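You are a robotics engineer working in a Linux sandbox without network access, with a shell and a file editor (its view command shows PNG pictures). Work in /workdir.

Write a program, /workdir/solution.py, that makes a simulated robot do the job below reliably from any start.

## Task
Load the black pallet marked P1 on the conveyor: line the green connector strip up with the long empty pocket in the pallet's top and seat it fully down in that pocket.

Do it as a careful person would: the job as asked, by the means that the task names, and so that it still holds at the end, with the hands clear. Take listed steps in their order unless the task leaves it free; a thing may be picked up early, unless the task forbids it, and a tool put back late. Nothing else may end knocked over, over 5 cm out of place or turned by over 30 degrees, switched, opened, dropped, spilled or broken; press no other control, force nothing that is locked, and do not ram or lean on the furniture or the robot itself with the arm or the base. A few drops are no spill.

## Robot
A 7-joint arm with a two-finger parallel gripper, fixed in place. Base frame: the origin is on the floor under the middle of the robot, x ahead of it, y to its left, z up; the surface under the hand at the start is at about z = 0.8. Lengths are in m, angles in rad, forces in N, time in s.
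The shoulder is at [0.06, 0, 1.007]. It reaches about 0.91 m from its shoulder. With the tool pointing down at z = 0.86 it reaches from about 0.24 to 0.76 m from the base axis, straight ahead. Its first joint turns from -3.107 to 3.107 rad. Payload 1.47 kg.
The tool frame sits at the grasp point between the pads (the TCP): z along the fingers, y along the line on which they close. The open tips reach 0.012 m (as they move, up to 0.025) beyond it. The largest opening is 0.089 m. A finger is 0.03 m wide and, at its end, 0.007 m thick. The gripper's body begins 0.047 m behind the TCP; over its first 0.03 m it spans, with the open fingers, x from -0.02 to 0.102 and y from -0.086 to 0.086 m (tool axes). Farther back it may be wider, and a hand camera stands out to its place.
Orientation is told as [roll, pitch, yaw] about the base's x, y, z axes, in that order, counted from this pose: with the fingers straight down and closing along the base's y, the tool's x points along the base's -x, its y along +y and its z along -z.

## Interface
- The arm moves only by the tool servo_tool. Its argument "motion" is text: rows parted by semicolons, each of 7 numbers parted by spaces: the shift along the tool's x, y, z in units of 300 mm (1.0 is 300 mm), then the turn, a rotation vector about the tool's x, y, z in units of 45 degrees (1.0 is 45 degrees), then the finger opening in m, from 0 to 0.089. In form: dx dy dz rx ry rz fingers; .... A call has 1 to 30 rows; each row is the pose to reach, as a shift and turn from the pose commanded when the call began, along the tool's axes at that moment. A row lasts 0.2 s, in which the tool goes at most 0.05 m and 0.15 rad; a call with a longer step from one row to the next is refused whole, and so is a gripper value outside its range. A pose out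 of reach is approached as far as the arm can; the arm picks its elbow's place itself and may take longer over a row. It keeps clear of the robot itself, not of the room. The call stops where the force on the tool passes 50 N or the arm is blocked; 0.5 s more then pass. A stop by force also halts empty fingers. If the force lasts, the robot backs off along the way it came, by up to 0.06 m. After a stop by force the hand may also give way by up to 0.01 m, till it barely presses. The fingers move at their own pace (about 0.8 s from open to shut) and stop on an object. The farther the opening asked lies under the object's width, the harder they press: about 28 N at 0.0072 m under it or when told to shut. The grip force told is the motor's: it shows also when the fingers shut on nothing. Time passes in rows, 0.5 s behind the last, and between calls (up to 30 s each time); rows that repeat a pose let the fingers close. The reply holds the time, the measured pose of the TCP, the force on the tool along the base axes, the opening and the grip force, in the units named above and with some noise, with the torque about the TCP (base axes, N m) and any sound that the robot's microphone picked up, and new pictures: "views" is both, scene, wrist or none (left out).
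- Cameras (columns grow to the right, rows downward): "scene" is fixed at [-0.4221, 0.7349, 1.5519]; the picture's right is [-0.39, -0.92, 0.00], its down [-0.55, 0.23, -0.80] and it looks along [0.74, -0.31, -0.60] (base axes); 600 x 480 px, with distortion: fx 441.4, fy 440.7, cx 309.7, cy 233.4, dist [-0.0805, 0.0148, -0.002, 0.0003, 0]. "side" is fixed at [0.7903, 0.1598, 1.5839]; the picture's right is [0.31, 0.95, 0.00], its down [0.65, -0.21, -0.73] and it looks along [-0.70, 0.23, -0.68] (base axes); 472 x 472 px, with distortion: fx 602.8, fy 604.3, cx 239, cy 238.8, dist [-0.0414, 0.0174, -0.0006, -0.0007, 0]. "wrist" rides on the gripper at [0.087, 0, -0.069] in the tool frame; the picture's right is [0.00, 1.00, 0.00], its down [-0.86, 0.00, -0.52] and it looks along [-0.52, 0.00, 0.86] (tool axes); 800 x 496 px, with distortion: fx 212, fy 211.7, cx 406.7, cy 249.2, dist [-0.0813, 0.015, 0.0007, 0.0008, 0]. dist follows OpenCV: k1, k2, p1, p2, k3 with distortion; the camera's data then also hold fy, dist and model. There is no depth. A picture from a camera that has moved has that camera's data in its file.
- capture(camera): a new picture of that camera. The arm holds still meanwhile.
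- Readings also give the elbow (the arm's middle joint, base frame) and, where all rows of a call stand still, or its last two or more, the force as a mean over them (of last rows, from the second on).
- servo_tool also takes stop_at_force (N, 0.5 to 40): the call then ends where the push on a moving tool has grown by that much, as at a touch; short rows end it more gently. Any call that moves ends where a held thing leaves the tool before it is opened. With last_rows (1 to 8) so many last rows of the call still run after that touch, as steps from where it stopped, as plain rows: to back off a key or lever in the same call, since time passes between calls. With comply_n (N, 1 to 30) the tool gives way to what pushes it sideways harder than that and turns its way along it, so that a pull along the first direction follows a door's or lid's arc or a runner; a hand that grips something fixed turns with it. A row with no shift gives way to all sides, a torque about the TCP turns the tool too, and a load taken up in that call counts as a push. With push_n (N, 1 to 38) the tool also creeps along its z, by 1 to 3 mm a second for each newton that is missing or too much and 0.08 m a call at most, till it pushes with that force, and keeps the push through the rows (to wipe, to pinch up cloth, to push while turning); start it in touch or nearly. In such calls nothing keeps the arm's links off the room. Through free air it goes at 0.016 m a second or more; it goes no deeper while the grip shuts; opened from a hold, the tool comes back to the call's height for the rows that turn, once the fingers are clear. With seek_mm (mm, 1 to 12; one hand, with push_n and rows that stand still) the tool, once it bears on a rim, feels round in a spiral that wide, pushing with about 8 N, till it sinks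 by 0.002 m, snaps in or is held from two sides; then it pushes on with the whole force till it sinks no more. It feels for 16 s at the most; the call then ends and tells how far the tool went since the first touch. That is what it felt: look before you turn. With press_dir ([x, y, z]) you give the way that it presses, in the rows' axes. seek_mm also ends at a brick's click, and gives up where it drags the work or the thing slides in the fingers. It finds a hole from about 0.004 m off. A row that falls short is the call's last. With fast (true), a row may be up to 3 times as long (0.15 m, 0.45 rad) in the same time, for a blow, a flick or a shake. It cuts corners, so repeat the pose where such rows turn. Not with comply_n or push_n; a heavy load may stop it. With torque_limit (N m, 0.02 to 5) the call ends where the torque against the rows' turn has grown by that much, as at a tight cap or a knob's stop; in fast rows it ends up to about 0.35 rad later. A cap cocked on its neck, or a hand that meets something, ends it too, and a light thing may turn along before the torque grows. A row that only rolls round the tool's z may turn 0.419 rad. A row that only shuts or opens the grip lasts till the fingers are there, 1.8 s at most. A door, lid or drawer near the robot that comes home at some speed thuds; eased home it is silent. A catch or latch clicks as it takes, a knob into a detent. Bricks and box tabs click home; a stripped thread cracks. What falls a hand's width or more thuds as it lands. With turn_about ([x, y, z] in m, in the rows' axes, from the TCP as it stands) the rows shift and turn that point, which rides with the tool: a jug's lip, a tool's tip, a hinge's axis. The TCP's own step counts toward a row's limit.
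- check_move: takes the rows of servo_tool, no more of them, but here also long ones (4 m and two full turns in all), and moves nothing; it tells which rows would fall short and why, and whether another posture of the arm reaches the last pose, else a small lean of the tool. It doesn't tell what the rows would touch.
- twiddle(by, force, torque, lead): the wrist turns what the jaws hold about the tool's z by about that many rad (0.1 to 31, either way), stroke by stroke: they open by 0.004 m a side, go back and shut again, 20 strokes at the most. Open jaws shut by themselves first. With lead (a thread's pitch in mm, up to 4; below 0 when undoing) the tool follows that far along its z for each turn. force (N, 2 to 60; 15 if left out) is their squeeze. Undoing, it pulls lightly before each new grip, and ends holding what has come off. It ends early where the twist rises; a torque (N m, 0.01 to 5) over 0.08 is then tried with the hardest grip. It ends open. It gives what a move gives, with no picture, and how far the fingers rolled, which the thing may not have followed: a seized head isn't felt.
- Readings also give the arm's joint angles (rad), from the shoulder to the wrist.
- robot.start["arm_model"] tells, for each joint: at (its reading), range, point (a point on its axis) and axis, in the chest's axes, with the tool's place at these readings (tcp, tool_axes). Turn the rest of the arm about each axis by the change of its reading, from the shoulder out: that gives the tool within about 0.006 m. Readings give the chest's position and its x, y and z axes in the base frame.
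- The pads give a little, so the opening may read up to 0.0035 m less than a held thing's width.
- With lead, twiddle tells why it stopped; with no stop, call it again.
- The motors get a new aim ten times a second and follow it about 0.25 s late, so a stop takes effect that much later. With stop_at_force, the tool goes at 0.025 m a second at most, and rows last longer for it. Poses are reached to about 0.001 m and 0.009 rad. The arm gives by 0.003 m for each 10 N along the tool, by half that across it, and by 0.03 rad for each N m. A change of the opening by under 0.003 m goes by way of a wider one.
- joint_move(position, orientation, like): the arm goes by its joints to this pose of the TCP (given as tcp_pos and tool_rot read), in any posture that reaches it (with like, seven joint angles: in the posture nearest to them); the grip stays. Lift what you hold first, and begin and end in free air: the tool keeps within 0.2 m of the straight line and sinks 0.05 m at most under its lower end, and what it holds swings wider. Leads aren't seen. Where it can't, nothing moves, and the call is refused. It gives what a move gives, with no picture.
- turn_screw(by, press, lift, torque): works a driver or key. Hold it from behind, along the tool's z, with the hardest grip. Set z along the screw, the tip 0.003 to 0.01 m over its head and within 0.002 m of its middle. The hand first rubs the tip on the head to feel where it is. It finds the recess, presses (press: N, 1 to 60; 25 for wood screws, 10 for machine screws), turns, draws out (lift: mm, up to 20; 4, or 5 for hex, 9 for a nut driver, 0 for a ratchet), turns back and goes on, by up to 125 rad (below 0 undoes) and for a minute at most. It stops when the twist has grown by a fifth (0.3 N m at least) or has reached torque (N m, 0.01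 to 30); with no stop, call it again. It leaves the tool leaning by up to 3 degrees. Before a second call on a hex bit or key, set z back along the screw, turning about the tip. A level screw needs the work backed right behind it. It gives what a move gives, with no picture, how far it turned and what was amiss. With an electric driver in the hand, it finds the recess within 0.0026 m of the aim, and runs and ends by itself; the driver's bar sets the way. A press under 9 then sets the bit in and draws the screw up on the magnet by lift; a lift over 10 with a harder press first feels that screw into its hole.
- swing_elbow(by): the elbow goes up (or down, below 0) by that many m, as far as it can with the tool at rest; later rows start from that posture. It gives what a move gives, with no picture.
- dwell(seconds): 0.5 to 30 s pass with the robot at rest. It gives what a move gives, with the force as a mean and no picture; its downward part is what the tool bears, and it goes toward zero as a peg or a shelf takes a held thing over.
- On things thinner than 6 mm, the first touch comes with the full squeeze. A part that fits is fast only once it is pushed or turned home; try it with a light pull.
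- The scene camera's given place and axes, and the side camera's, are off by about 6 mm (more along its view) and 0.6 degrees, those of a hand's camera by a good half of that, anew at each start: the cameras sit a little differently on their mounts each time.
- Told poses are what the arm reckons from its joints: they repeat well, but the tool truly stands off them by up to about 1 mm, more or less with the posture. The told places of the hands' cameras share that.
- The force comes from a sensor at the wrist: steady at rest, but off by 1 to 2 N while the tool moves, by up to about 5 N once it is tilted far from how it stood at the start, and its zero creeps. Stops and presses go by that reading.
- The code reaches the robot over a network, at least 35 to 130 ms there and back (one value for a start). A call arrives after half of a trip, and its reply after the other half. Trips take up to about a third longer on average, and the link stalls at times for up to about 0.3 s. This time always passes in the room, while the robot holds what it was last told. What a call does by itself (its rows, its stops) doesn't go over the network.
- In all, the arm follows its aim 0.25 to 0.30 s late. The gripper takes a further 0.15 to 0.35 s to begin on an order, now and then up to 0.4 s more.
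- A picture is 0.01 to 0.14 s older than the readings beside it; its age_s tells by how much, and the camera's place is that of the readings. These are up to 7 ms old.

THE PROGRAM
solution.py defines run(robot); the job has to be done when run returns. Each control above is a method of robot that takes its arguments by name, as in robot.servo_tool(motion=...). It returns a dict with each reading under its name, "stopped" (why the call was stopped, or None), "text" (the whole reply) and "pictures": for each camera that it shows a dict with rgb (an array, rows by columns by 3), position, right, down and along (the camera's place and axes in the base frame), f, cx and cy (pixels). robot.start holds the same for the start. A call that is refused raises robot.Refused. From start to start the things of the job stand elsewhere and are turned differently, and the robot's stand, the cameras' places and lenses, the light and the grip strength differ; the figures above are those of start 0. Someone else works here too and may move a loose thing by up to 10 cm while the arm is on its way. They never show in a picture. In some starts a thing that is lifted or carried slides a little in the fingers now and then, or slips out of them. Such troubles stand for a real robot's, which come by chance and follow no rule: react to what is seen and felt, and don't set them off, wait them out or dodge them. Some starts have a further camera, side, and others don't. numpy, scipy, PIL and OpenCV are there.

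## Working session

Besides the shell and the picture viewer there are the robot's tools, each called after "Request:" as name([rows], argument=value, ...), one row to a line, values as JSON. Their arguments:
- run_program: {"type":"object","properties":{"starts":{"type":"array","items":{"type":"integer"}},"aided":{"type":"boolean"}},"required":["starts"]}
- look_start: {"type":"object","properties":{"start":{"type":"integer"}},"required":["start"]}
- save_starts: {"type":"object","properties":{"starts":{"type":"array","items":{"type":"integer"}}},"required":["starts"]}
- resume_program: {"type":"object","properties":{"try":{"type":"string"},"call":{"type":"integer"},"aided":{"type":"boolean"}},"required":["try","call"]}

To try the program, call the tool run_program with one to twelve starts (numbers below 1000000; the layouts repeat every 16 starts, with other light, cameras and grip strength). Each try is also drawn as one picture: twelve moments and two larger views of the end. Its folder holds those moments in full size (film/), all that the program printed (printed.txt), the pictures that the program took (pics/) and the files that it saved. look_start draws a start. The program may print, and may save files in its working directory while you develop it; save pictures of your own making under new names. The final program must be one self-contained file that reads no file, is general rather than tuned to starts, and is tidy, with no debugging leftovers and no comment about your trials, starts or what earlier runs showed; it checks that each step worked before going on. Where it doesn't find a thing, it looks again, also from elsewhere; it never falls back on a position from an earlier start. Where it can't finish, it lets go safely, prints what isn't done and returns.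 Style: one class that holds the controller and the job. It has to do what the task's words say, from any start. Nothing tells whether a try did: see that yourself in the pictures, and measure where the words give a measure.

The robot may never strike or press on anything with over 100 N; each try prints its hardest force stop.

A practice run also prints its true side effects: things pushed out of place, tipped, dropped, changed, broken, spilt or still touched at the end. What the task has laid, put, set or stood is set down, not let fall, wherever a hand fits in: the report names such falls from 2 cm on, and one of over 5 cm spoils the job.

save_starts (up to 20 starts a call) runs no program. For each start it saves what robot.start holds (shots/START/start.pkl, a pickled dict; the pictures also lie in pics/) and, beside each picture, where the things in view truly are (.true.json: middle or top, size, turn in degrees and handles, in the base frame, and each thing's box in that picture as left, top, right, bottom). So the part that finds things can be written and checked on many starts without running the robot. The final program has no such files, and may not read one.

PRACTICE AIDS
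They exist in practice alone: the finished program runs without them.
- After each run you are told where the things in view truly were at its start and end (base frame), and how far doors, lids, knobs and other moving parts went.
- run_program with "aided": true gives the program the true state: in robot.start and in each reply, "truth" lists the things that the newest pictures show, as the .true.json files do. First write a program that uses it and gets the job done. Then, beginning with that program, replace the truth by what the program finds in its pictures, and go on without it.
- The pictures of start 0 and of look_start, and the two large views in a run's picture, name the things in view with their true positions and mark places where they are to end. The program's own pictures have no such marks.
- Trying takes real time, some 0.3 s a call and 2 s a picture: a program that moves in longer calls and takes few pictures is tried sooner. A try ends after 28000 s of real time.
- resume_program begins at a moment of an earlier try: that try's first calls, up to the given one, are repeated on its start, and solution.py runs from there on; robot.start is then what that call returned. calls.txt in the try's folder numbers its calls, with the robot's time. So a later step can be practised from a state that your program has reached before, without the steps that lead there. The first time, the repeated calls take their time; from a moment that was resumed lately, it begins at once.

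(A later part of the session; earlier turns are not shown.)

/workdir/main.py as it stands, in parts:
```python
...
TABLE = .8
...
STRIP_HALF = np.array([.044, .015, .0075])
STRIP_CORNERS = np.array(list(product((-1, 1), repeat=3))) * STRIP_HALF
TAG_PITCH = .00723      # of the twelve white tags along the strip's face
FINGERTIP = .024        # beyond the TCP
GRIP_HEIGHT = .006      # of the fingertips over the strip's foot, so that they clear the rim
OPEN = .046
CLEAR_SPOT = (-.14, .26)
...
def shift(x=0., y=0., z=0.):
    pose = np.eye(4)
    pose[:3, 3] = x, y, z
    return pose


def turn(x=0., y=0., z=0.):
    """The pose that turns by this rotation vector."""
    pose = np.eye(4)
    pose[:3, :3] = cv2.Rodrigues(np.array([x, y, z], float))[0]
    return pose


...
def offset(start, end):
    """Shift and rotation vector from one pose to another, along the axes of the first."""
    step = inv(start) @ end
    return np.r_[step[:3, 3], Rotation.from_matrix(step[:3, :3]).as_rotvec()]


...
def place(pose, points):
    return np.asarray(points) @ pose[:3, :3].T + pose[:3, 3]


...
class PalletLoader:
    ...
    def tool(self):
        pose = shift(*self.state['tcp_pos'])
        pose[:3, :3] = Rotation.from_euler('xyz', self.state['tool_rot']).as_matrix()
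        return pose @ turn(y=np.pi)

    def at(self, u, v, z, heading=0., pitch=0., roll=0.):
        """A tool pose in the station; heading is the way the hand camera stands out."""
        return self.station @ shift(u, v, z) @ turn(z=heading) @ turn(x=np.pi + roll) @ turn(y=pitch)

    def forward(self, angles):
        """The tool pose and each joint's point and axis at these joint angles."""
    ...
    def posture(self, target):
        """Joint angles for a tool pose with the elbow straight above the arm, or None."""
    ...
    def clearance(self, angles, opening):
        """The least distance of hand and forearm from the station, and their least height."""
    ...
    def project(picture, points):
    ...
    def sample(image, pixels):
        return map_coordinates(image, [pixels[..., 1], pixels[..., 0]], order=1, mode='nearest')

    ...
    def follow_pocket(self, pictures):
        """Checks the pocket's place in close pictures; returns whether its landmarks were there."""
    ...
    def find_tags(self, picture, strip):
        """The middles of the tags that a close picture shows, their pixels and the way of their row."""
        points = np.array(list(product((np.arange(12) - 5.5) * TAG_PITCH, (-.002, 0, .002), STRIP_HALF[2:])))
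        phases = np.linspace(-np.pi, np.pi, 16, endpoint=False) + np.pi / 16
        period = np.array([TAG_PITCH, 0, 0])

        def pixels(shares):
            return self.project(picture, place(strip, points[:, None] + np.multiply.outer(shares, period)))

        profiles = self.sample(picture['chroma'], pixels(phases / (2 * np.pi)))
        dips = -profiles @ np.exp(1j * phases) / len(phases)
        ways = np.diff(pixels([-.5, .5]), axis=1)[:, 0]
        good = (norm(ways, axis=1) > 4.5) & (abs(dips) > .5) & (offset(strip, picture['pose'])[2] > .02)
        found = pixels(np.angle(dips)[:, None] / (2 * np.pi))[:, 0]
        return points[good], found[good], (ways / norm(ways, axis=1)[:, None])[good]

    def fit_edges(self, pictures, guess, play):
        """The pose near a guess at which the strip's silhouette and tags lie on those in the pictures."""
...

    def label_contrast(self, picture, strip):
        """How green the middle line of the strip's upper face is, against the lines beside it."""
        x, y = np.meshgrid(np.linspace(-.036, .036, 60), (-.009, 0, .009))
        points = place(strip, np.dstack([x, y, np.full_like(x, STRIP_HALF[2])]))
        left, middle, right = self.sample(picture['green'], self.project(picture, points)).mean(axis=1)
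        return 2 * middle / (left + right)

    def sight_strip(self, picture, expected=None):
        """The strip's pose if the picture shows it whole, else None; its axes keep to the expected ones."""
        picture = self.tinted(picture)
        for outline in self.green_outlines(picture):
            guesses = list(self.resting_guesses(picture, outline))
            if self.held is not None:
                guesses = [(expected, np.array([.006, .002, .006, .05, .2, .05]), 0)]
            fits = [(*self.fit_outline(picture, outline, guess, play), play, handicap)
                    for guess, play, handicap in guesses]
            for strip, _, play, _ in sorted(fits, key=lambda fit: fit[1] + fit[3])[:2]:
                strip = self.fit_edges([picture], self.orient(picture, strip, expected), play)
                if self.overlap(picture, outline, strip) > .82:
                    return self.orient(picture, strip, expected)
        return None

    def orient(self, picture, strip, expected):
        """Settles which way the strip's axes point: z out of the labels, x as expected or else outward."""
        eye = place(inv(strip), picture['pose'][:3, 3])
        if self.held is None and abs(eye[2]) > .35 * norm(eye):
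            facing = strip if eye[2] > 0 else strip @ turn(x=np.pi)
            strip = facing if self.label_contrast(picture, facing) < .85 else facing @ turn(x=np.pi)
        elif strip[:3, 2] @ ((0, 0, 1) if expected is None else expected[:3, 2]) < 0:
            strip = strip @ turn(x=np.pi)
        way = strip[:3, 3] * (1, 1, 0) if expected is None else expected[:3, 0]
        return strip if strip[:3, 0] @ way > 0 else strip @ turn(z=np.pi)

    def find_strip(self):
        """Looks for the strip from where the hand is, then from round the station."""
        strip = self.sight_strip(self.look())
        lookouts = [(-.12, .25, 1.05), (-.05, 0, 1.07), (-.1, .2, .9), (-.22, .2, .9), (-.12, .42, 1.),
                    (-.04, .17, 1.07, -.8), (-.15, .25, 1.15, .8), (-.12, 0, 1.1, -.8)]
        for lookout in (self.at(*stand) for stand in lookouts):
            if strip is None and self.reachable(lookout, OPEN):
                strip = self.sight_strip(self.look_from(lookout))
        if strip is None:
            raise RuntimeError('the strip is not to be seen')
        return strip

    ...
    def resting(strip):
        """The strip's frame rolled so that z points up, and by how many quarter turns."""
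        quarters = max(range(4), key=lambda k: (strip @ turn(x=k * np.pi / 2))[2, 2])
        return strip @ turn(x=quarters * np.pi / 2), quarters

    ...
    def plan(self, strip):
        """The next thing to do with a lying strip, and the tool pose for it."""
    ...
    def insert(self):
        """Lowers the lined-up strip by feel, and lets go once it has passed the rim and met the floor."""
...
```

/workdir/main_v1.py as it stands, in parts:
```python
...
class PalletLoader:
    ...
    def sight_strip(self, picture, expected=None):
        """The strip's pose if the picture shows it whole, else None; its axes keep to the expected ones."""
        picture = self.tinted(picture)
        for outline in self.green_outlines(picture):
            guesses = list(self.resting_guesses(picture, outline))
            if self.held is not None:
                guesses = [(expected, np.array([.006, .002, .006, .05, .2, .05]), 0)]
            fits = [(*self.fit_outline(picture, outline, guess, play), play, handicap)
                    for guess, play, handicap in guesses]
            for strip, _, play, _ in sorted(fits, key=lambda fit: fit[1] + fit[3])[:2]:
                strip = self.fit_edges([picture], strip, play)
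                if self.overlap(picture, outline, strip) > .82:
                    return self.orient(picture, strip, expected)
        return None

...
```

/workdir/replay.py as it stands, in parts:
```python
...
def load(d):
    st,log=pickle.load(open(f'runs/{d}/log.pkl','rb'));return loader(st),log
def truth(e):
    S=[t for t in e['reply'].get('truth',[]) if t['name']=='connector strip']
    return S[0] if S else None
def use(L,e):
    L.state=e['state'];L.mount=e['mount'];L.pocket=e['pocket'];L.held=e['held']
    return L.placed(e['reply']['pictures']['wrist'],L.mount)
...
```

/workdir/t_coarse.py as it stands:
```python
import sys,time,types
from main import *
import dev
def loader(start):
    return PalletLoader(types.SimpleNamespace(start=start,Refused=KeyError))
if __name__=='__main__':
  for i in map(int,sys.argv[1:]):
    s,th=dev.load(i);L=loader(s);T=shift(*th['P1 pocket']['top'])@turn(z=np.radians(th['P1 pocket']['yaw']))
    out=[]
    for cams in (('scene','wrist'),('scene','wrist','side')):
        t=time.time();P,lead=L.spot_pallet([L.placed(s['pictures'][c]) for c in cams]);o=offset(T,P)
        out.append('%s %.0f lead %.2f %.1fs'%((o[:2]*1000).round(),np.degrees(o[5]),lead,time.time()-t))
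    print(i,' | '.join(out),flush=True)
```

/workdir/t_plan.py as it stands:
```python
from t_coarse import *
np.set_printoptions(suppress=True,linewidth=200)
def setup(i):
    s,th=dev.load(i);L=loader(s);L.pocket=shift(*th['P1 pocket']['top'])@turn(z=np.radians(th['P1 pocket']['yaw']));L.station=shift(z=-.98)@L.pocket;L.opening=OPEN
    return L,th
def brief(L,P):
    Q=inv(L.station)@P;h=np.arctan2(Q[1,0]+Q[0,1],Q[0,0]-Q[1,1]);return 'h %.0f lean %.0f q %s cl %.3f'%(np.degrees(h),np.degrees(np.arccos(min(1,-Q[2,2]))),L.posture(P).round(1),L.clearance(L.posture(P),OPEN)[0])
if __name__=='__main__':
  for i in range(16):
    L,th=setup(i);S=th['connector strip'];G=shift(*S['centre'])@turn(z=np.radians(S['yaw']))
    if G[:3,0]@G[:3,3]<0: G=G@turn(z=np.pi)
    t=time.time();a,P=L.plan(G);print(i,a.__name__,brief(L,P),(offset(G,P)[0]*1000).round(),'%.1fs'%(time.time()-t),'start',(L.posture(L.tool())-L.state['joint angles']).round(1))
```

View /workdir/pics/show.png

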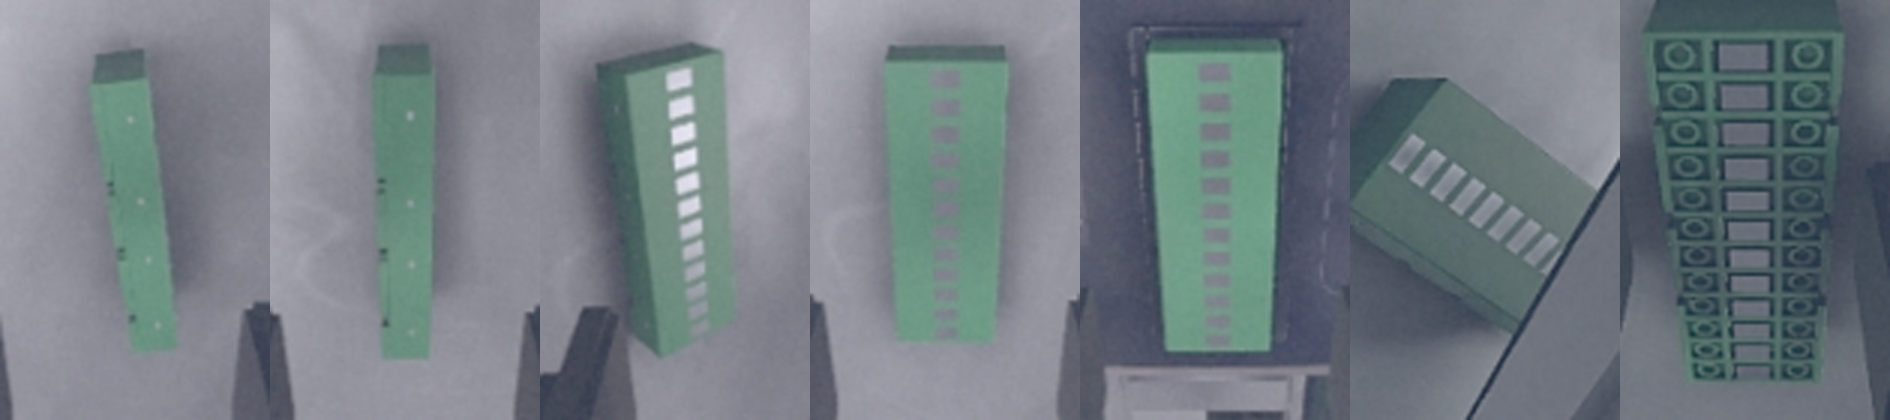

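View /workdir/runs/008_start38/film.png

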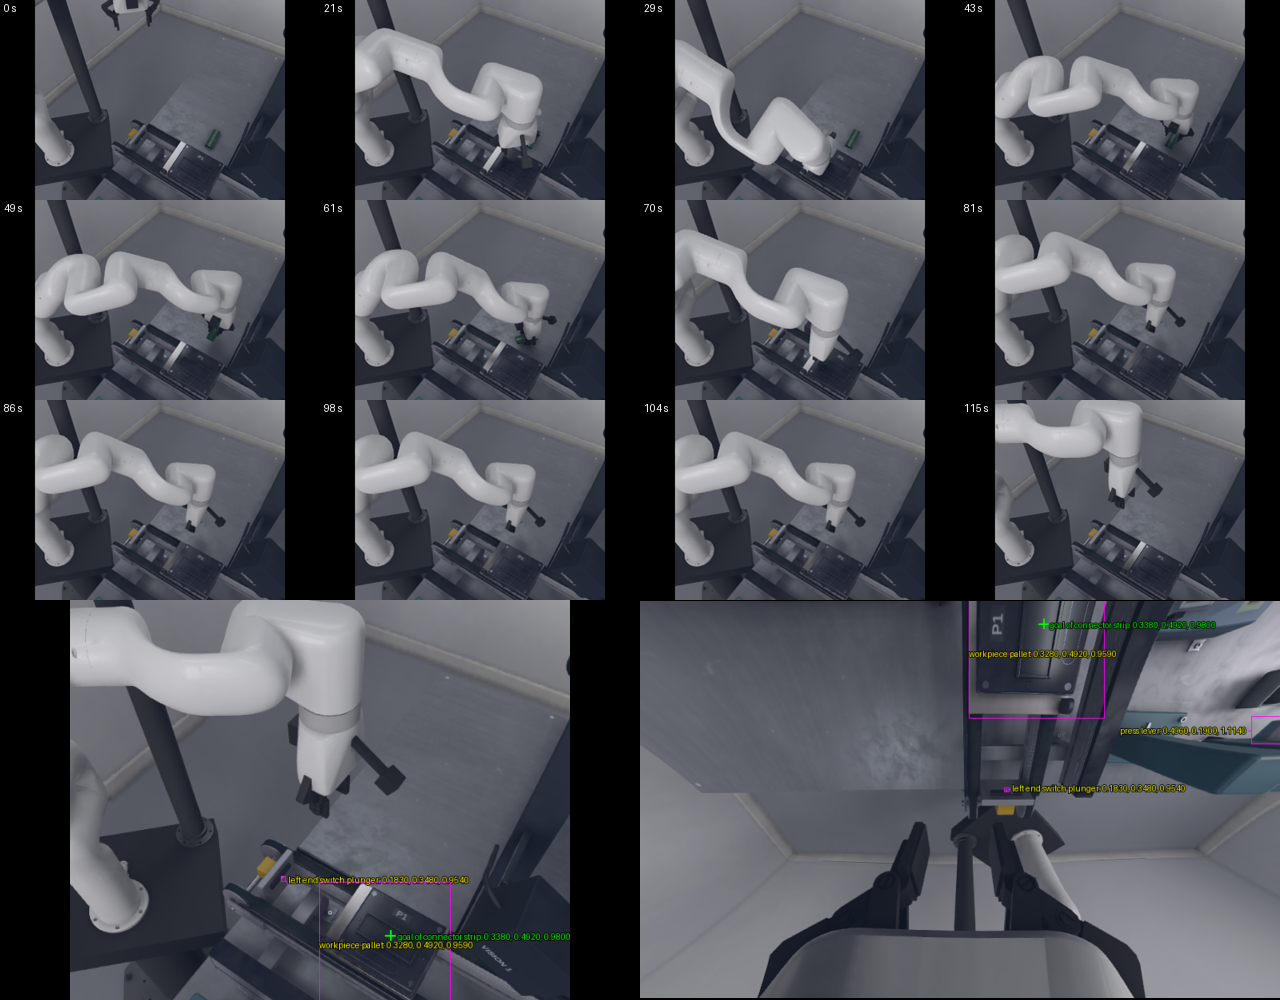

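```bash
cd /workdir && cat > t_map.py <<'EOF'
from t_plan import *
from multiprocessing import Pool
def job(a):
    i,u,v,yaw=a;L,th=setup(i)
    G=L.station@shift(u,v,.8075)@turn(z=np.radians(yaw))
    if G[:3,0]@G[:3,3]<0: G=G@turn(z=np.pi)
    try: return L.plan(G)[0].__name__[0]
    except RuntimeError: return '.'
if __name__=='__main__':
    us=(-.24,-.2,-.12,-.08,-.04,0,.04);vs=(.14,.11,.08,.05,.02,-.01)
    with Pool(2) as p:
        for i in map(int,sys.argv[1:]):
            print('layout',i,'u',us)
            for v in vs:
                r=p.map(job,[(i,u,v,y) for u in us for y in (0,45,90,135)]);print('%5.2f'%v,' '.join(''.join(r[k:k+4]) for k in range(0,len(r),4)),flush=True)
EOF
time python t_map.py 6 13 3
```

```text
layout 6 u (-0.24, -0.2, -0.12, -0.08, -0.04, 0, 0.04)
 0.14 ssps ssps ssps ssps ssps ssps ssss
 0.11 ssss ssss ssss ssss ssss ssss ssss
 0.08 ssss .sss ssss ssss ssss ssss ssss
 0.05 ...s .... .s.. ..ss ..ss ..ss ..s.
 0.02 .... .... .... .... .... .... ....
-0.01 .... .... .... .... .... .... ....
layout 13 u (-0.24, -0.2, -0.12, -0.08, -0.04, 0, 0.04)
 0.14 ssps ssps ssps ssps ssps ssps ssss
 0.11 ssss ssss ssss ssss ssss ssss ssss
 0.08 .ss. .s.. .sss ssss ssss ssss ssss
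 0.05 .... .... .... .s.. .sss .sss ..ss
 0.02 .... .... .... .... .... .... ....
-0.01 .... .... .... .... .... .... ....
layout 3 u (-0.24, -0.2, -0.12, -0.08, -0.04, 0, 0.04)
 0.14 ssps ssps ssps ssps ssps ssps ssss
 0.11 ssss ssss ssss ssss ssss ssss ssss
 0.08 ssss ssss ssss ssss ssss ssss ssss
 0.05 .sss ..ss .... ..ss ..ss ..s. ..s.
 0.02 .... .... .... .... .... .... ....
-0.01 .... .... .... .... .... .... ....
real	3m7.367s
user	5m23.307s
sys	0m0.789s
```

```bash
cd /workdir && cat > /tmp/m.py <<'EOF'
import sys;sys.path.insert(0,'/workdir')
from replay import *
L,log=load('008_start47');rows=[]
for k in range(49,92):
    e=log[k-1]
    if e['kind']!='capture': continue
    pic=use(L,e);S=truth(e)
    E=L.sight_strip(pic,None if L.held is None else L.tool()@L.held)
    if E is None: print(k,'none');continue
    R,q=L.resting(E);h=STRIP_HALF[1 if q%2 else 2]
    if R[:3,0]@(pic['pose'][:3,3]-R[:3,3])<0: R=R@turn(z=np.pi)
    print(k,'/'.join(e['stack']),q,S['tilt'],((E[:3,3]-S['centre'])*1000).round(1),R[:3,2].round(2))
    X,Y=np.meshgrid(np.arange(-.048,.048,.0002),np.arange(-.017,.017,.0002))
    px=L.project(pic,place(R,np.dstack([X,Y,0*X+h])))
    im=np.dstack([L.sample(pic['rgb'][...,i].astype(float),px) for i in range(3)]);im=(255*(im/255)**.6).astype(np.uint8).copy()
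    cv2.putText(im,str(k),(2,14),0,.5,(255,0,0));rows.append(im)
rows+= [rows[0]*0]*(-len(rows)%3)
cv2.imwrite('pics/show.png',np.vstack([np.hstack(rows[i:i+3]) for i in range(0,len(rows),3)])[...,::-1])
EOF
python /tmp/m.py
```

```text
49 find_strip 1 90 [ 0.6  0.7 -0.3] [ 0. -0.  1.]
51 fetch 3 90 [ 0.7  0.7 -0.4] [-0. -0.  1.]
54 fetch/pick 3 90 [-0.3 -1.5 -1.8] [-0.   -0.01  1.  ]
57  1 90 [-0.6 -0.2 -2.8] [0.   0.01 1.  ]
66 find_strip 3 90 [-0.   0.2 -0.3] [-0. -0.  1.]
68 fetch 3 90 [ 0.1  0.5 -0.4] [-0. -0.  1.]
71 fetch/pick 3 90 [-0.8 -0.3 -1.5] [-0. -0.  1.]
74  3 90 [-0.5 -0.5 -2.8] [-0.01  0.01  1.  ]
82 find_strip 0 180 [0.1 0.8 0.1] [ 0. -0.  1.]
84 fetch 0 180 [-0.1  1.2  0.1] [-0. -0.  1.]
87 fetch/pick 0 180 [-0.3  0.7 -1. ] [-0.   -0.01  1.  ]
90  0 180 [ 0.  -0.3 -2. ] [0.01 0.   1.  ]
```

View /workdir/pics/show.png

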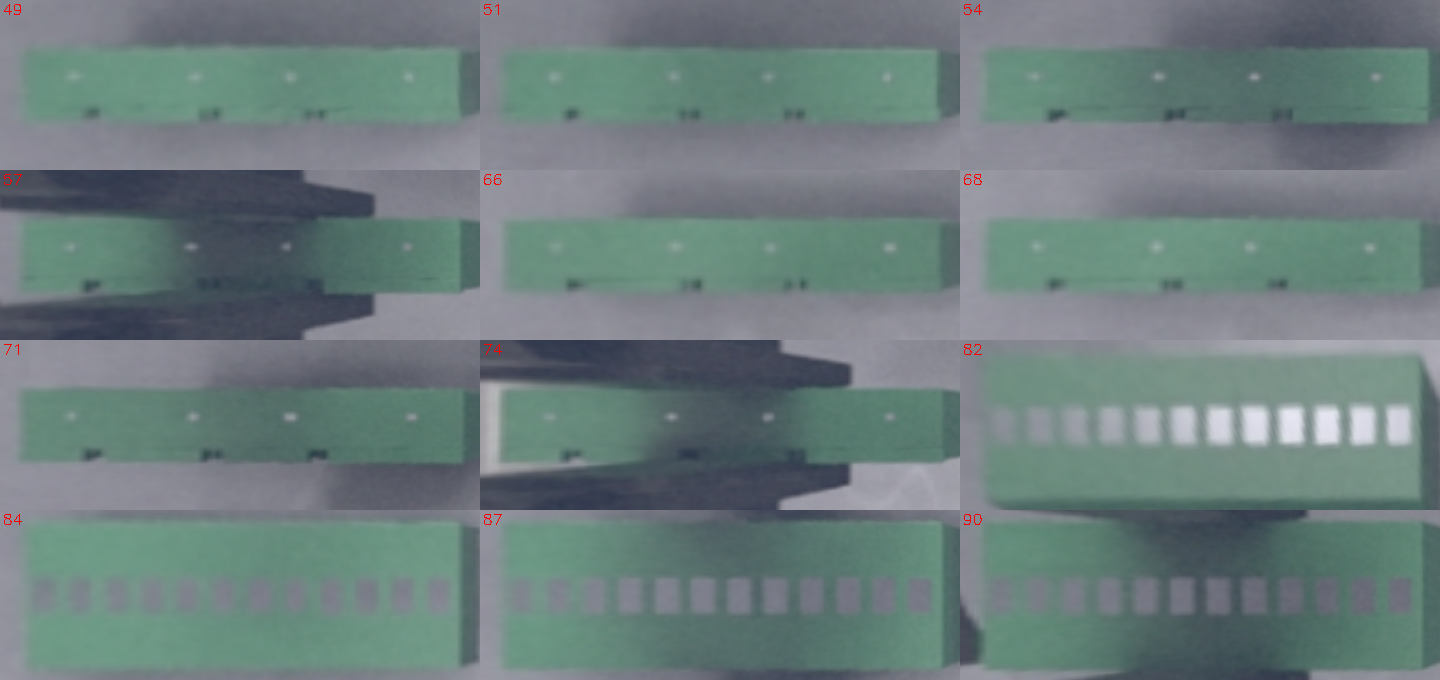

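```bash
cd /workdir && python - <<'EOF'
s=open('main.py').read()
def rep(a,b):
    global s
    assert s.count(a)==1,(s.count(a),a)
    s=s.replace(a,b)
a=s.index('    def label_contrast(');b=s.index('    def sight_strip(')
s=s[:a]+'''    def ribs(self, picture, strip):
        """How strongly the ribs of the terminals show beside the tags, on the face that z points out of."""
        x, y = np.meshgrid(np.linspace(-5, 5, 160, endpoint=False) * TAG_PITCH, np.outer((-1, 1), (.008, .01, .012)))
        points = place(strip, np.dstack([x, y, np.full_like(x, STRIP_HALF[2])]))
        light = np.log(self.sample(picture['rgb'][..., 1] + 5., self.project(picture, points)))
        return norm(np.fft.rfft(np.diff(light, append=light[:, -1:]), axis=1)[:, [10, 20]])

    def dot_height(self, picture, strip, side):
        """Where across a long side its four white dots are; they lie towards the underside."""
        heights = np.linspace(-.003, .003, 13)
        x, z = np.meshgrid(np.add.outer((-.0336, -.0096, .0096, .0336), np.linspace(-.0015, .0015, 7)), heights)
        points = place(strip, np.dstack([x, np.full_like(x, side * STRIP_HALF[1]), z]))
        red = self.sample(picture['rgb'][..., 0] + 0., self.project(picture, points))
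        return heights[red.reshape(13, 4, 7).max(axis=2).sum(axis=1).argmax()]

'''+s[b:]
rep('''strip = self.fit_edges([picture], self.orient(picture, strip, expected), play)''','''strip = self.fit_edges([picture], strip, play)''')
rep('''        points = np.array(list(product((np.arange(12) - 5.5) * TAG_PITCH, (-.002, 0, .002), STRIP_HALF[2:])))
''','''        eye = offset(strip, picture['pose'])[:3]
        face = np.sign(eye[2]) * STRIP_HALF[2]
        points = np.array(list(product((np.arange(12) - 5.5) * TAG_PITCH, (-.002, 0, .002), [face])))
''')
rep('''(offset(strip, picture['pose'])[2] > .02)''','''(abs(eye[2]) > .35 * norm(eye))''')
a=s.index('    def orient(');b=s.index('    def find_strip(')
s=s[:a]+'''    def orient(self, picture, strip, expected):
        """Settles which way the strip's axes point: z out of the terminals, x as expected or else outward."""
        eye = offset(strip, picture['pose'])[:3]
        if self.held is not None or norm(eye) > .21:
            right_way = strip[:3, 2] @ ((0, 0, 1) if expected is None else expected[:3, 2]) > 0
        elif abs(eye[2]) > abs(eye[1]):
            right_way = (eye[2] > 0) == (self.ribs(picture, strip if eye[2] > 0 else strip @ turn(x=np.pi)) > RIBBED)
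        else:
            right_way = self.dot_height(picture, strip, np.sign(eye[1])) < 0
        strip = strip if right_way else strip @ turn(x=np.pi)
        way = strip[:3, 3] * (1, 1, 0) if expected is None else expected[:3, 0]
        return strip if strip[:3, 0] @ way > 0 else strip @ turn(z=np.pi)

'''+s[b:]
rep('''FINGERTIP = .024 ''','''RIBBED = 2.
FINGERTIP = .024 ''')
open('main.py','w').write(s)
EOF
cat > t_face.py <<'EOF'
import sys,os
from replay import *
from multiprocessing import Pool
def job(d):
    out=[];d=os.path.basename(d.rstrip('/'));L,log=load(d);last=None
    for k,e in enumerate(log,1):
        if e['kind']!='capture' or 'find_pallet' in e['stack'] or e['pocket'] is None or e['held'] is not None: continue
        pic=use(L,e);S=truth(e)
        if S is None: continue
        if last is not None and norm(last-pic['pose'])<.003: continue
        last=pic['pose'];E=L.sight_strip(pic)
        if E is None: continue
        eye=offset(E,pic['pose'])[:3]
        if abs(eye[2])>abs(eye[1]): out.append((d,k,S['tilt'],norm(eye),abs(eye[2])/norm(eye),L.ribs(pic,E if eye[2]>0 else E@turn(x=np.pi))))
        else: out.append((d,k,S['tilt'],norm(eye),-1,1000*L.dot_height(pic,E,np.sign(eye[1]))))
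    return out
if __name__=='__main__':
    R=sum(Pool(2).map(job,sys.argv[1:]),[]);pickle.dump(R,open('/tmp/face.pkl','wb'))
    for name,sel in (('top',lambda r:r[2]<20 and r[4]>0),('under',lambda r:r[2]>160 and r[4]>0),('sidebig',lambda r:60<r[2]<120 and r[4]>0),('dots',lambda r:r[4]<0)):
        for lo,hi in ((0,.14),(.14,.18),(.18,.21),(.21,.26),(.26,1)):
            v=sorted(r[5] for r in R if sel(r) and lo<r[3]<=hi)
            if v: print(name,lo,hi,len(v),np.round(v if len(v)<9 else v[:4]+[np.median(v)]+v[-3:],2))
EOF
time python t_face.py runs/007* runs/008*
```

```text
top 0 0.14 64 [11.88 11.9  11.96 12.49 19.93 31.04 34.45 37.51]
top 0.14 0.18 33 [ 7.73  7.8   8.18  9.06 14.6  22.96 24.86 25.15]
top 0.18 0.21 28 [ 6.16  6.86  7.39  7.85 11.17 16.38 17.12 18.04]
top 0.21 0.26 3 [4.91 5.44 8.95]
top 0.26 1 13 [0.25 0.28 0.32 0.34 0.53 2.93 3.24 7.8 ]
under 0 0.14 1 [0.58]
under 0.14 0.18 6 [0.3  0.33 0.35 0.42 0.44 0.45]
under 0.18 0.21 1 [0.4]
under 0.21 0.26 1 [1.07]
dots 0 0.14 2 [-1.5 -1.5]
dots 0.14 0.18 2 [-1.5 -1.5]
dots 0.18 0.21 2 [-1.5 -1.5]
dots 0.26 1 4 [-3.  -2.5  3.   3. ]
real	0m11.282s
user	0m18.953s
sys	0m1.728s
```

```bash
cd /workdir && cat > t_cal.py <<'EOF'
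import sys,os,main
from replay import *
from multiprocessing import Pool
def job(a):
    d,pitch=a;main.TAG_PITCH=pitch;out=[];d=os.path.basename(d.rstrip('/'));L,log=load(d)
    P=[t for e in log for t in e['reply'].get('truth',[]) if t['name']=='P1 pocket'][-1];T=shift(*P['top'])@turn(z=np.radians(P['yaw']))
    for k,e in enumerate(log,1):
        if e['kind']!='capture' or 'insert' not in e['stack']: continue
        pic=use(L,e);S=truth(e)
        if S is None or S['centre'][2]<.992: continue
        E=L.sight_strip(pic,L.tool()@L.held)
        if E is None: print('none',d,k);continue
        ok=L.follow_pocket([pic])
        out.append(np.r_[(offset(L.pocket,E)[:3]-place(inv(T),S['centre']))*1000,np.degrees(offset(L.pocket,E@turn(z=0 if E[:3,0]@T[:3,0]>0 else np.pi))[3:5]),S['tilt']%180,ok,offset(T,L.pocket)[:3]*1000])
    return np.mean(out,0),np.std(out,0)
if __name__=='__main__':
    ds=[d for d in sys.argv[2:] if '007_start47' not in d and 'start38' not in d]
    for pitch in map(float,sys.argv[1].split(',')):
        R=Pool(2).map(job,[(d,pitch) for d in ds]);M=np.array([r[0] for r in R]);print(pitch,'mean',M.mean(0).round(2),'sd',M.std(0).round(2)[:5],'within',np.mean([r[1] for r in R],0).round(2)[:5])
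    for d,m in zip(ds,M): print(d,m.round(1))
EOF
time python t_cal.py .0001,.00723,.0072,.00717 runs/007* runs/008*
```

```text
0.0001 mean [-0.35 -0.15 -0.55 -0.03 -0.37  0.41  1.    0.05  0.25  0.27] sd [0.59 0.2  0.38 0.16 0.19] within [0.2  0.16 0.18 0.23 0.16]
0.00723 mean [-0.77 -0.15 -1.43 -0.06  0.11  0.41  1.    0.05  0.25  0.27] sd [0.59 0.21 0.29 0.15 0.2 ] within [0.2  0.16 0.18 0.23 0.14]
0.0072 mean [-0.72 -0.15 -1.4  -0.05  0.23  0.41  1.    0.05  0.25  0.27] sd [0.59 0.21 0.29 0.16 0.22] within [0.21 0.16 0.18 0.23 0.14]
0.00717 mean [-0.68 -0.15 -1.36 -0.04  0.34  0.41  1.    0.05  0.25  0.27] sd [0.59 0.21 0.29 0.15 0.23] within [0.22 0.16 0.18 0.23 0.15]
runs/007_start32 [-1.3 -0.1 -1.6 -0.1  0.7  0.2  1.   1.1  1.   0.1]
runs/007_start33 [ 0.1 -0.3 -0.7 -0.1  0.8  1.4  1.  -0.6  1.3  0.1]
runs/007_start34 [ 0.4 -0.  -1.2 -0.2  0.7  1.   1.   0.4 -0.2  1.4]
runs/008_start35 [-0.3 -0.2 -1.5  0.1  0.1  0.   1.  -0.9  0.2  0.2]
runs/008_start36 [-0.6  0.3 -0.9 -0.4  0.3  0.   1.  -0.9 -0.4  0.5]
runs/008_start37 [-0.2 -0.4 -1.4 -0.2  0.2  0.5  1.   0.2  1.5  0.5]
runs/008_start39 [-0.4 -0.  -1.4  0.2  0.2  0.7  1.   0.6 -0.  -0.7]
runs/008_start40 [-0.9 -0.2 -1.4 -0.   0.3  0.   1.   0.4 -0.2  0.1]
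runs/008_start41 [-0.6 -0.2 -1.4 -0.2  0.2  0.7  1.  -0.4 -1.1  0.2]
runs/008_start42 [-0.6  0.2 -1.5 -0.   0.3  0.5  1.  -0.7 -0.1  1.6]
runs/008_start43 [-1.4 -0.5 -1.5  0.1  0.2  0.5  1.   0.2  0.5  0.1]
runs/008_start44 [-1.3 -0.3 -1.6  0.1  0.2  0.2  1.   0.4 -0.5 -0.2]
runs/008_start45 [-1.7 -0.4 -2.   0.   0.4  0.   1.   0.7  1.   1. ]
runs/008_start47 [-0.5 -0.1 -1.1  0.1  0.2  0.   1.   0.1  0.5 -1. ]
real	0m15.286s
user	0m25.168s
sys	0m3.744s
```

```bash
cd /workdir && sed -i 's/face = np.sign(eye\[2\]) \* STRIP_HALF\[2\]/face = np.sign(eye[2]) * TAG_HEIGHT/; s/^RIBBED = 2\./TAG_HEIGHT = .0065/; s/> RIBBED)/> 2.5)/' main.py && sed -i 's/d,pitch=a;main.TAG_PITCH=pitch;/d,(main.TAG_PITCH,main.TAG_HEIGHT)=a;/; s/for pitch in map(float,sys.argv\[1\].split(.,.)):/for pitch in eval(sys.argv[1]):/; s/^    for d,m in zip.*//' t_cal.py && python t_cal.py "[(.00723,.0065),(.00723,.0055),(.00725,.0058),(.00727,.006),(.0072,.0058)]" runs/007* runs/008*
```

```text
(0.00723, 0.0065) mean [-0.13 -0.14 -0.01  0.01 -0.54  0.41  1.    0.05  0.25  0.27] sd [0.56 0.2  0.26 0.15 0.22] within [0.2  0.16 0.18 0.24 0.14]
(0.00723, 0.0055) mean [-0.02 -0.14  0.85 -0.   -0.92  0.41  1.    0.05  0.25  0.27] sd [0.58 0.2  0.32 0.18 0.25] within [0.21 0.16 0.18 0.3  0.16]
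(0.00725, 0.0058) mean [-0.05 -0.15  0.61 -0.01 -0.92  0.41  1.    0.05  0.25  0.27] sd [0.58 0.2  0.31 0.17 0.23] within [0.21 0.16 0.18 0.28 0.15]
(0.00727, 0.006) mean [-0.1  -0.15  0.42 -0.01 -0.91  0.41  1.    0.05  0.25  0.27] sd [0.58 0.2  0.29 0.17 0.21] within [0.21 0.16 0.18 0.26 0.14]
(0.0072, 0.0058) mean [ 0.07 -0.14  0.69  0.03 -0.71  0.41  1.    0.05  0.25  0.27] sd [0.58 0.2  0.31 0.18 0.25] within [0.21 0.16 0.18 0.28 0.15]
```

```bash
cd /workdir && sed -i 's/^TAG_PITCH = .00723 /TAG_PITCH = .0072   /; s/^TAG_HEIGHT = .0065/TAG_HEIGHT = .0066/' main.py && cat > /tmp/m.py <<'EOF'
import sys,glob,os;sys.path.insert(0,'/workdir')
from replay import *
from t_plan import setup
L,log=load('008_start47');e=log[57];use(L,log[56]);L.held=e['held'];L.station=shift(z=-L.pocket[2,3])@L.pocket
print(L.held.round(3))
for att in (turn(x=.85),):
  lift=TABLE-place(att,STRIP_CORNERS)[:,2].min()
  for yaw in np.radians(range(0,360,30)):
    P=L.station@shift(*CLEAR_SPOT,lift)@turn(z=yaw)@att@inv(L.held);q=L.posture(P)
    print(round(np.degrees(yaw)),None if q is None else (q.round(1),np.round(L.clearance(q,OPEN),3)))
print('elbow drift')
for d in sorted(glob.glob('runs/00[78]*')):
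    L,log=load(os.path.basename(d));w=[]
    for e in log:
        if e['kind']=='capture': continue
        L.state=e['state'];q=L.posture(L.tool());qa=np.array(L.state['joint angles'])
        if q is None: continue
        a,b=L.forward(q)[1],L.forward(qa)[1];w.append([norm(a[3]-b[3]),norm(a[5]-b[5]),a[3,2]-b[3,2],qa[3],q[3],abs(qa[2])])
    w=np.array(w);print(d,'elbow %.3f wrist %.3f drop %.3f j3 %.1f'%(*w.max(0)[:3],w[:,5].max()),'min j4 %.2f model %.2f'%tuple(w.min(0)[3:5]),'first',w[0,:2].round(3))
print('stands')
for i in range(16):
    L,_=setup(i);L.held=shift(z=.0225)@turn(x=np.pi);o=[]
    for s in [(-.08,0,1.1),(-.03,.035,1.03,-.8),(-.035,-.01,1.03,0,0,.4),(-.035,-.01,1.03,0,.15,.4),(-.015,.16,1.03,-1.1),(-.015,.1,1.03,-1.1),(-.015,.07,1.03,-1.1),(-.01,0,1.03,-1.1),(-.01,0,1.03,-.5),(-.01,0,1.03),(-.04,.18,.89,-1.1),(-.07,.2,.89,-.5)]:
        q=L.posture(L.at(*s));o.append(' none   ' if q is None else '%.2f/%3.0f'%(q[3],1000*L.clearance(q,.03)[0]))
    print('%2d'%i,' '.join(o))
EOF
python /tmp/m.py
```

```text
[[ 1.    -0.013 -0.003 -0.002]
 [-0.003 -0.002 -1.    -0.001]
 [ 0.013  1.    -0.002  0.026]
 [ 0.     0.     0.     1.   ]]
0 (array([ 1.1,  1.6,  0. ,  1.2,  2.2,  2.3, -1.1]), array([-0.038,  0.591]))
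30 None
60 None
90 None
120 None
150 None
180 None
210 None
240 (array([ 1.8,  1.7,  0. ,  0.9, -2.1,  2.3, -2.3]), array([0.138, 0.585]))
270 (array([ 1.7,  1.5,  0. ,  1.5, -2.4,  2.3, -1.8]), array([0.098, 0.595]))
300 None
330 (array([ 1.2,  1.4,  0. ,  1.6,  2.6,  2.3, -1.5]), array([-0.009,  0.596]))
elbow drift
runs/007_start32 elbow 0.087 wrist 0.022 drop 0.008 j3 0.4 min j4 1.13 model 1.13 first [0.087 0.022]
runs/007_start33 elbow 0.039 wrist 0.012 drop 0.007 j3 0.4 min j4 0.97 model 0.98 first [0.001 0.001]
runs/007_start34 elbow 0.108 wrist 0.026 drop 0.032 j3 1.2 min j4 0.39 model 0.51 first [0.076 0.02 ]
runs/007_start47 elbow 0.019 wrist 0.006 drop 0.001 j3 0.4 min j4 0.93 model 0.92 first [0. 0.]
runs/008_start35 elbow 0.054 wrist 0.015 drop 0.008 j3 0.6 min j4 0.58 model 0.60 first [0.001 0.   ]
runs/008_start36 elbow 0.026 wrist 0.006 drop 0.002 j3 0.5 min j4 1.50 model 1.50 first [0.001 0.001]
runs/008_start37 elbow 0.163 wrist 0.040 drop 0.027 j3 0.5 min j4 1.56 model 1.56 first [0.163 0.04 ]
runs/008_start38 elbow 0.020 wrist 0.005 drop 0.001 j3 0.4 min j4 1.27 model 1.27 first [0. 0.]
runs/008_start39 elbow 0.041 wrist 0.011 drop 0.007 j3 0.5 min j4 0.70 model 0.71 first [0.001 0.   ]
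runs/008_start40 elbow 0.072 wrist 0.019 drop 0.012 j3 0.6 min j4 1.46 model 1.46 first [0.01  0.002]
runs/008_start41 elbow 0.011 wrist 0.003 drop 0.000 j3 0.3 min j4 1.44 model 1.44 first [0.001 0.   ]
runs/008_start42 elbow 0.081 wrist 0.027 drop 0.016 j3 0.7 min j4 0.78 model 0.78 first [0.001 0.001]
runs/008_start43 elbow 0.041 wrist 0.011 drop 0.005 j3 0.7 min j4 0.72 model 0.73 first [0.    0.001]
runs/008_start44 elbow 0.034 wrist 0.010 drop 0.003 j3 0.5 min j4 1.39 model 1.39 first [0.    0.001]
runs/008_start45 elbow 0.135 wrist 0.034 drop 0.028 j3 2.0 min j4 1.14 model 1.16 first [0.135 0.034]
runs/008_start47 elbow 0.142 wrist 0.010 drop 0.117 j3 0.8 min j4 -0.08 model 0.49 first [0. 0.]
stands
 0 1.71/ 52 1.71/ 25 1.72/ 22 1.89/ 16 1.54/ 28 1.60/ 25 1.63/ 25 1.63/ 25 1.62/ 14 1.62/ 12 1.89/  4 1.98/ 54
 1 1.38/ 52 1.30/ 25 1.54/ 22 1.73/ 16 0.70/ 28 1.02/ 25 1.12/ 25 1.24/ 25 1.24/ 14 1.23/ 12 1.30/  4 1.39/ 54
 2 1.23/ 52 1.36/ 25  none    1.00/ 16 1.58/ 28 1.46/ 25 1.39/ 25 1.13/ 25 1.12/ 14 1.12/ 12 1.99/  4 2.13/ 54
 3 1.16/ 52 1.04/ 25 1.25/ 22 1.50/ 16  none    0.62/ 25 0.78/ 25 0.91/ 25 0.91/ 14 0.91/ 12 1.14/  4 1.28/ 54
 4 1.69/ 52 1.68/ 25 1.75/ 22 1.93/ 16 1.44/ 28 1.54/ 25 1.58/ 25 1.61/ 25 1.61/ 14 1.61/ 12 1.80/  4 1.88/ 54
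 5 1.76/ 52 1.75/ 25 1.83/ 22 2.00/ 16 1.52/ 28 1.62/ 25 1.65/ 25 1.69/ 25 1.69/ 14 1.69/ 12 1.86/  4 1.94/ 54
 6 1.61/ 52 1.57/ 25 1.77/ 22 1.94/ 16 1.17/ 28 1.35/ 25 1.42/ 25 1.52/ 25 1.52/ 14 1.52/ 12 1.56/  4 1.63/ 54
 7 1.20/ 52 1.16/ 25 1.08/ 22 1.37/ 16 0.94/ 28 1.01/ 25 1.03/ 25 0.97/ 25 0.97/ 14 0.97/ 12 1.47/  4 1.61/ 54
 8 1.66/ 52 1.63/ 25 1.77/ 22 1.94/ 16 1.32/ 28 1.46/ 25 1.51/ 25 1.58/ 25 1.58/ 14 1.58/ 13 1.70/  4 1.77/ 54
 9 1.70/ 52 1.71/ 25 1.65/ 22 1.83/ 16 1.59/ 28 1.63/ 25 1.64/ 25 1.61/ 25 1.61/ 14 1.61/ 12 1.95/  4 2.05/ 54
10 1.49/ 52 1.46/ 25 1.47/ 22 1.68/ 16 1.25/ 28 1.33/ 25 1.36/ 25 1.36/ 25 1.35/ 14 1.35/ 12 1.66/  4 1.77/ 54
11 1.61/ 52 1.56/ 25 1.77/ 22 1.94/ 16 1.16/ 28 1.35/ 25 1.42/ 25 1.52/ 25 1.52/ 14 1.52/ 12 1.56/  4 1.63/ 54
12 1.61/ 52 1.56/ 25 1.77/ 22 1.94/ 16 1.17/ 28 1.35/ 25 1.42/ 25 1.52/ 25 1.52/ 14 1.52/ 12 1.56/  4 1.63/ 54
13 1.89/ 52 1.89/ 25 2.03/ 22 2.18/ 16 1.62/ 28 1.74/ 25 1.79/ 25 1.86/ 25 1.85/ 14 1.85/ 12 1.94/  4 2.00/ 54
14 1.49/ 52 1.47/ 25 1.48/ 22 1.68/ 16 1.25/ 28 1.34/ 25 1.36/ 25 1.36/ 25 1.36/ 14 1.36/ 12 1.67/  4 1.77/ 54
15 1.16/ 52 1.04/ 25 1.25/ 22 1.50/ 16  none    0.62/ 25 0.78/ 25 0.91/ 25 0.91/ 14 0.91/ 12 1.14/  4 1.28/ 54
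```

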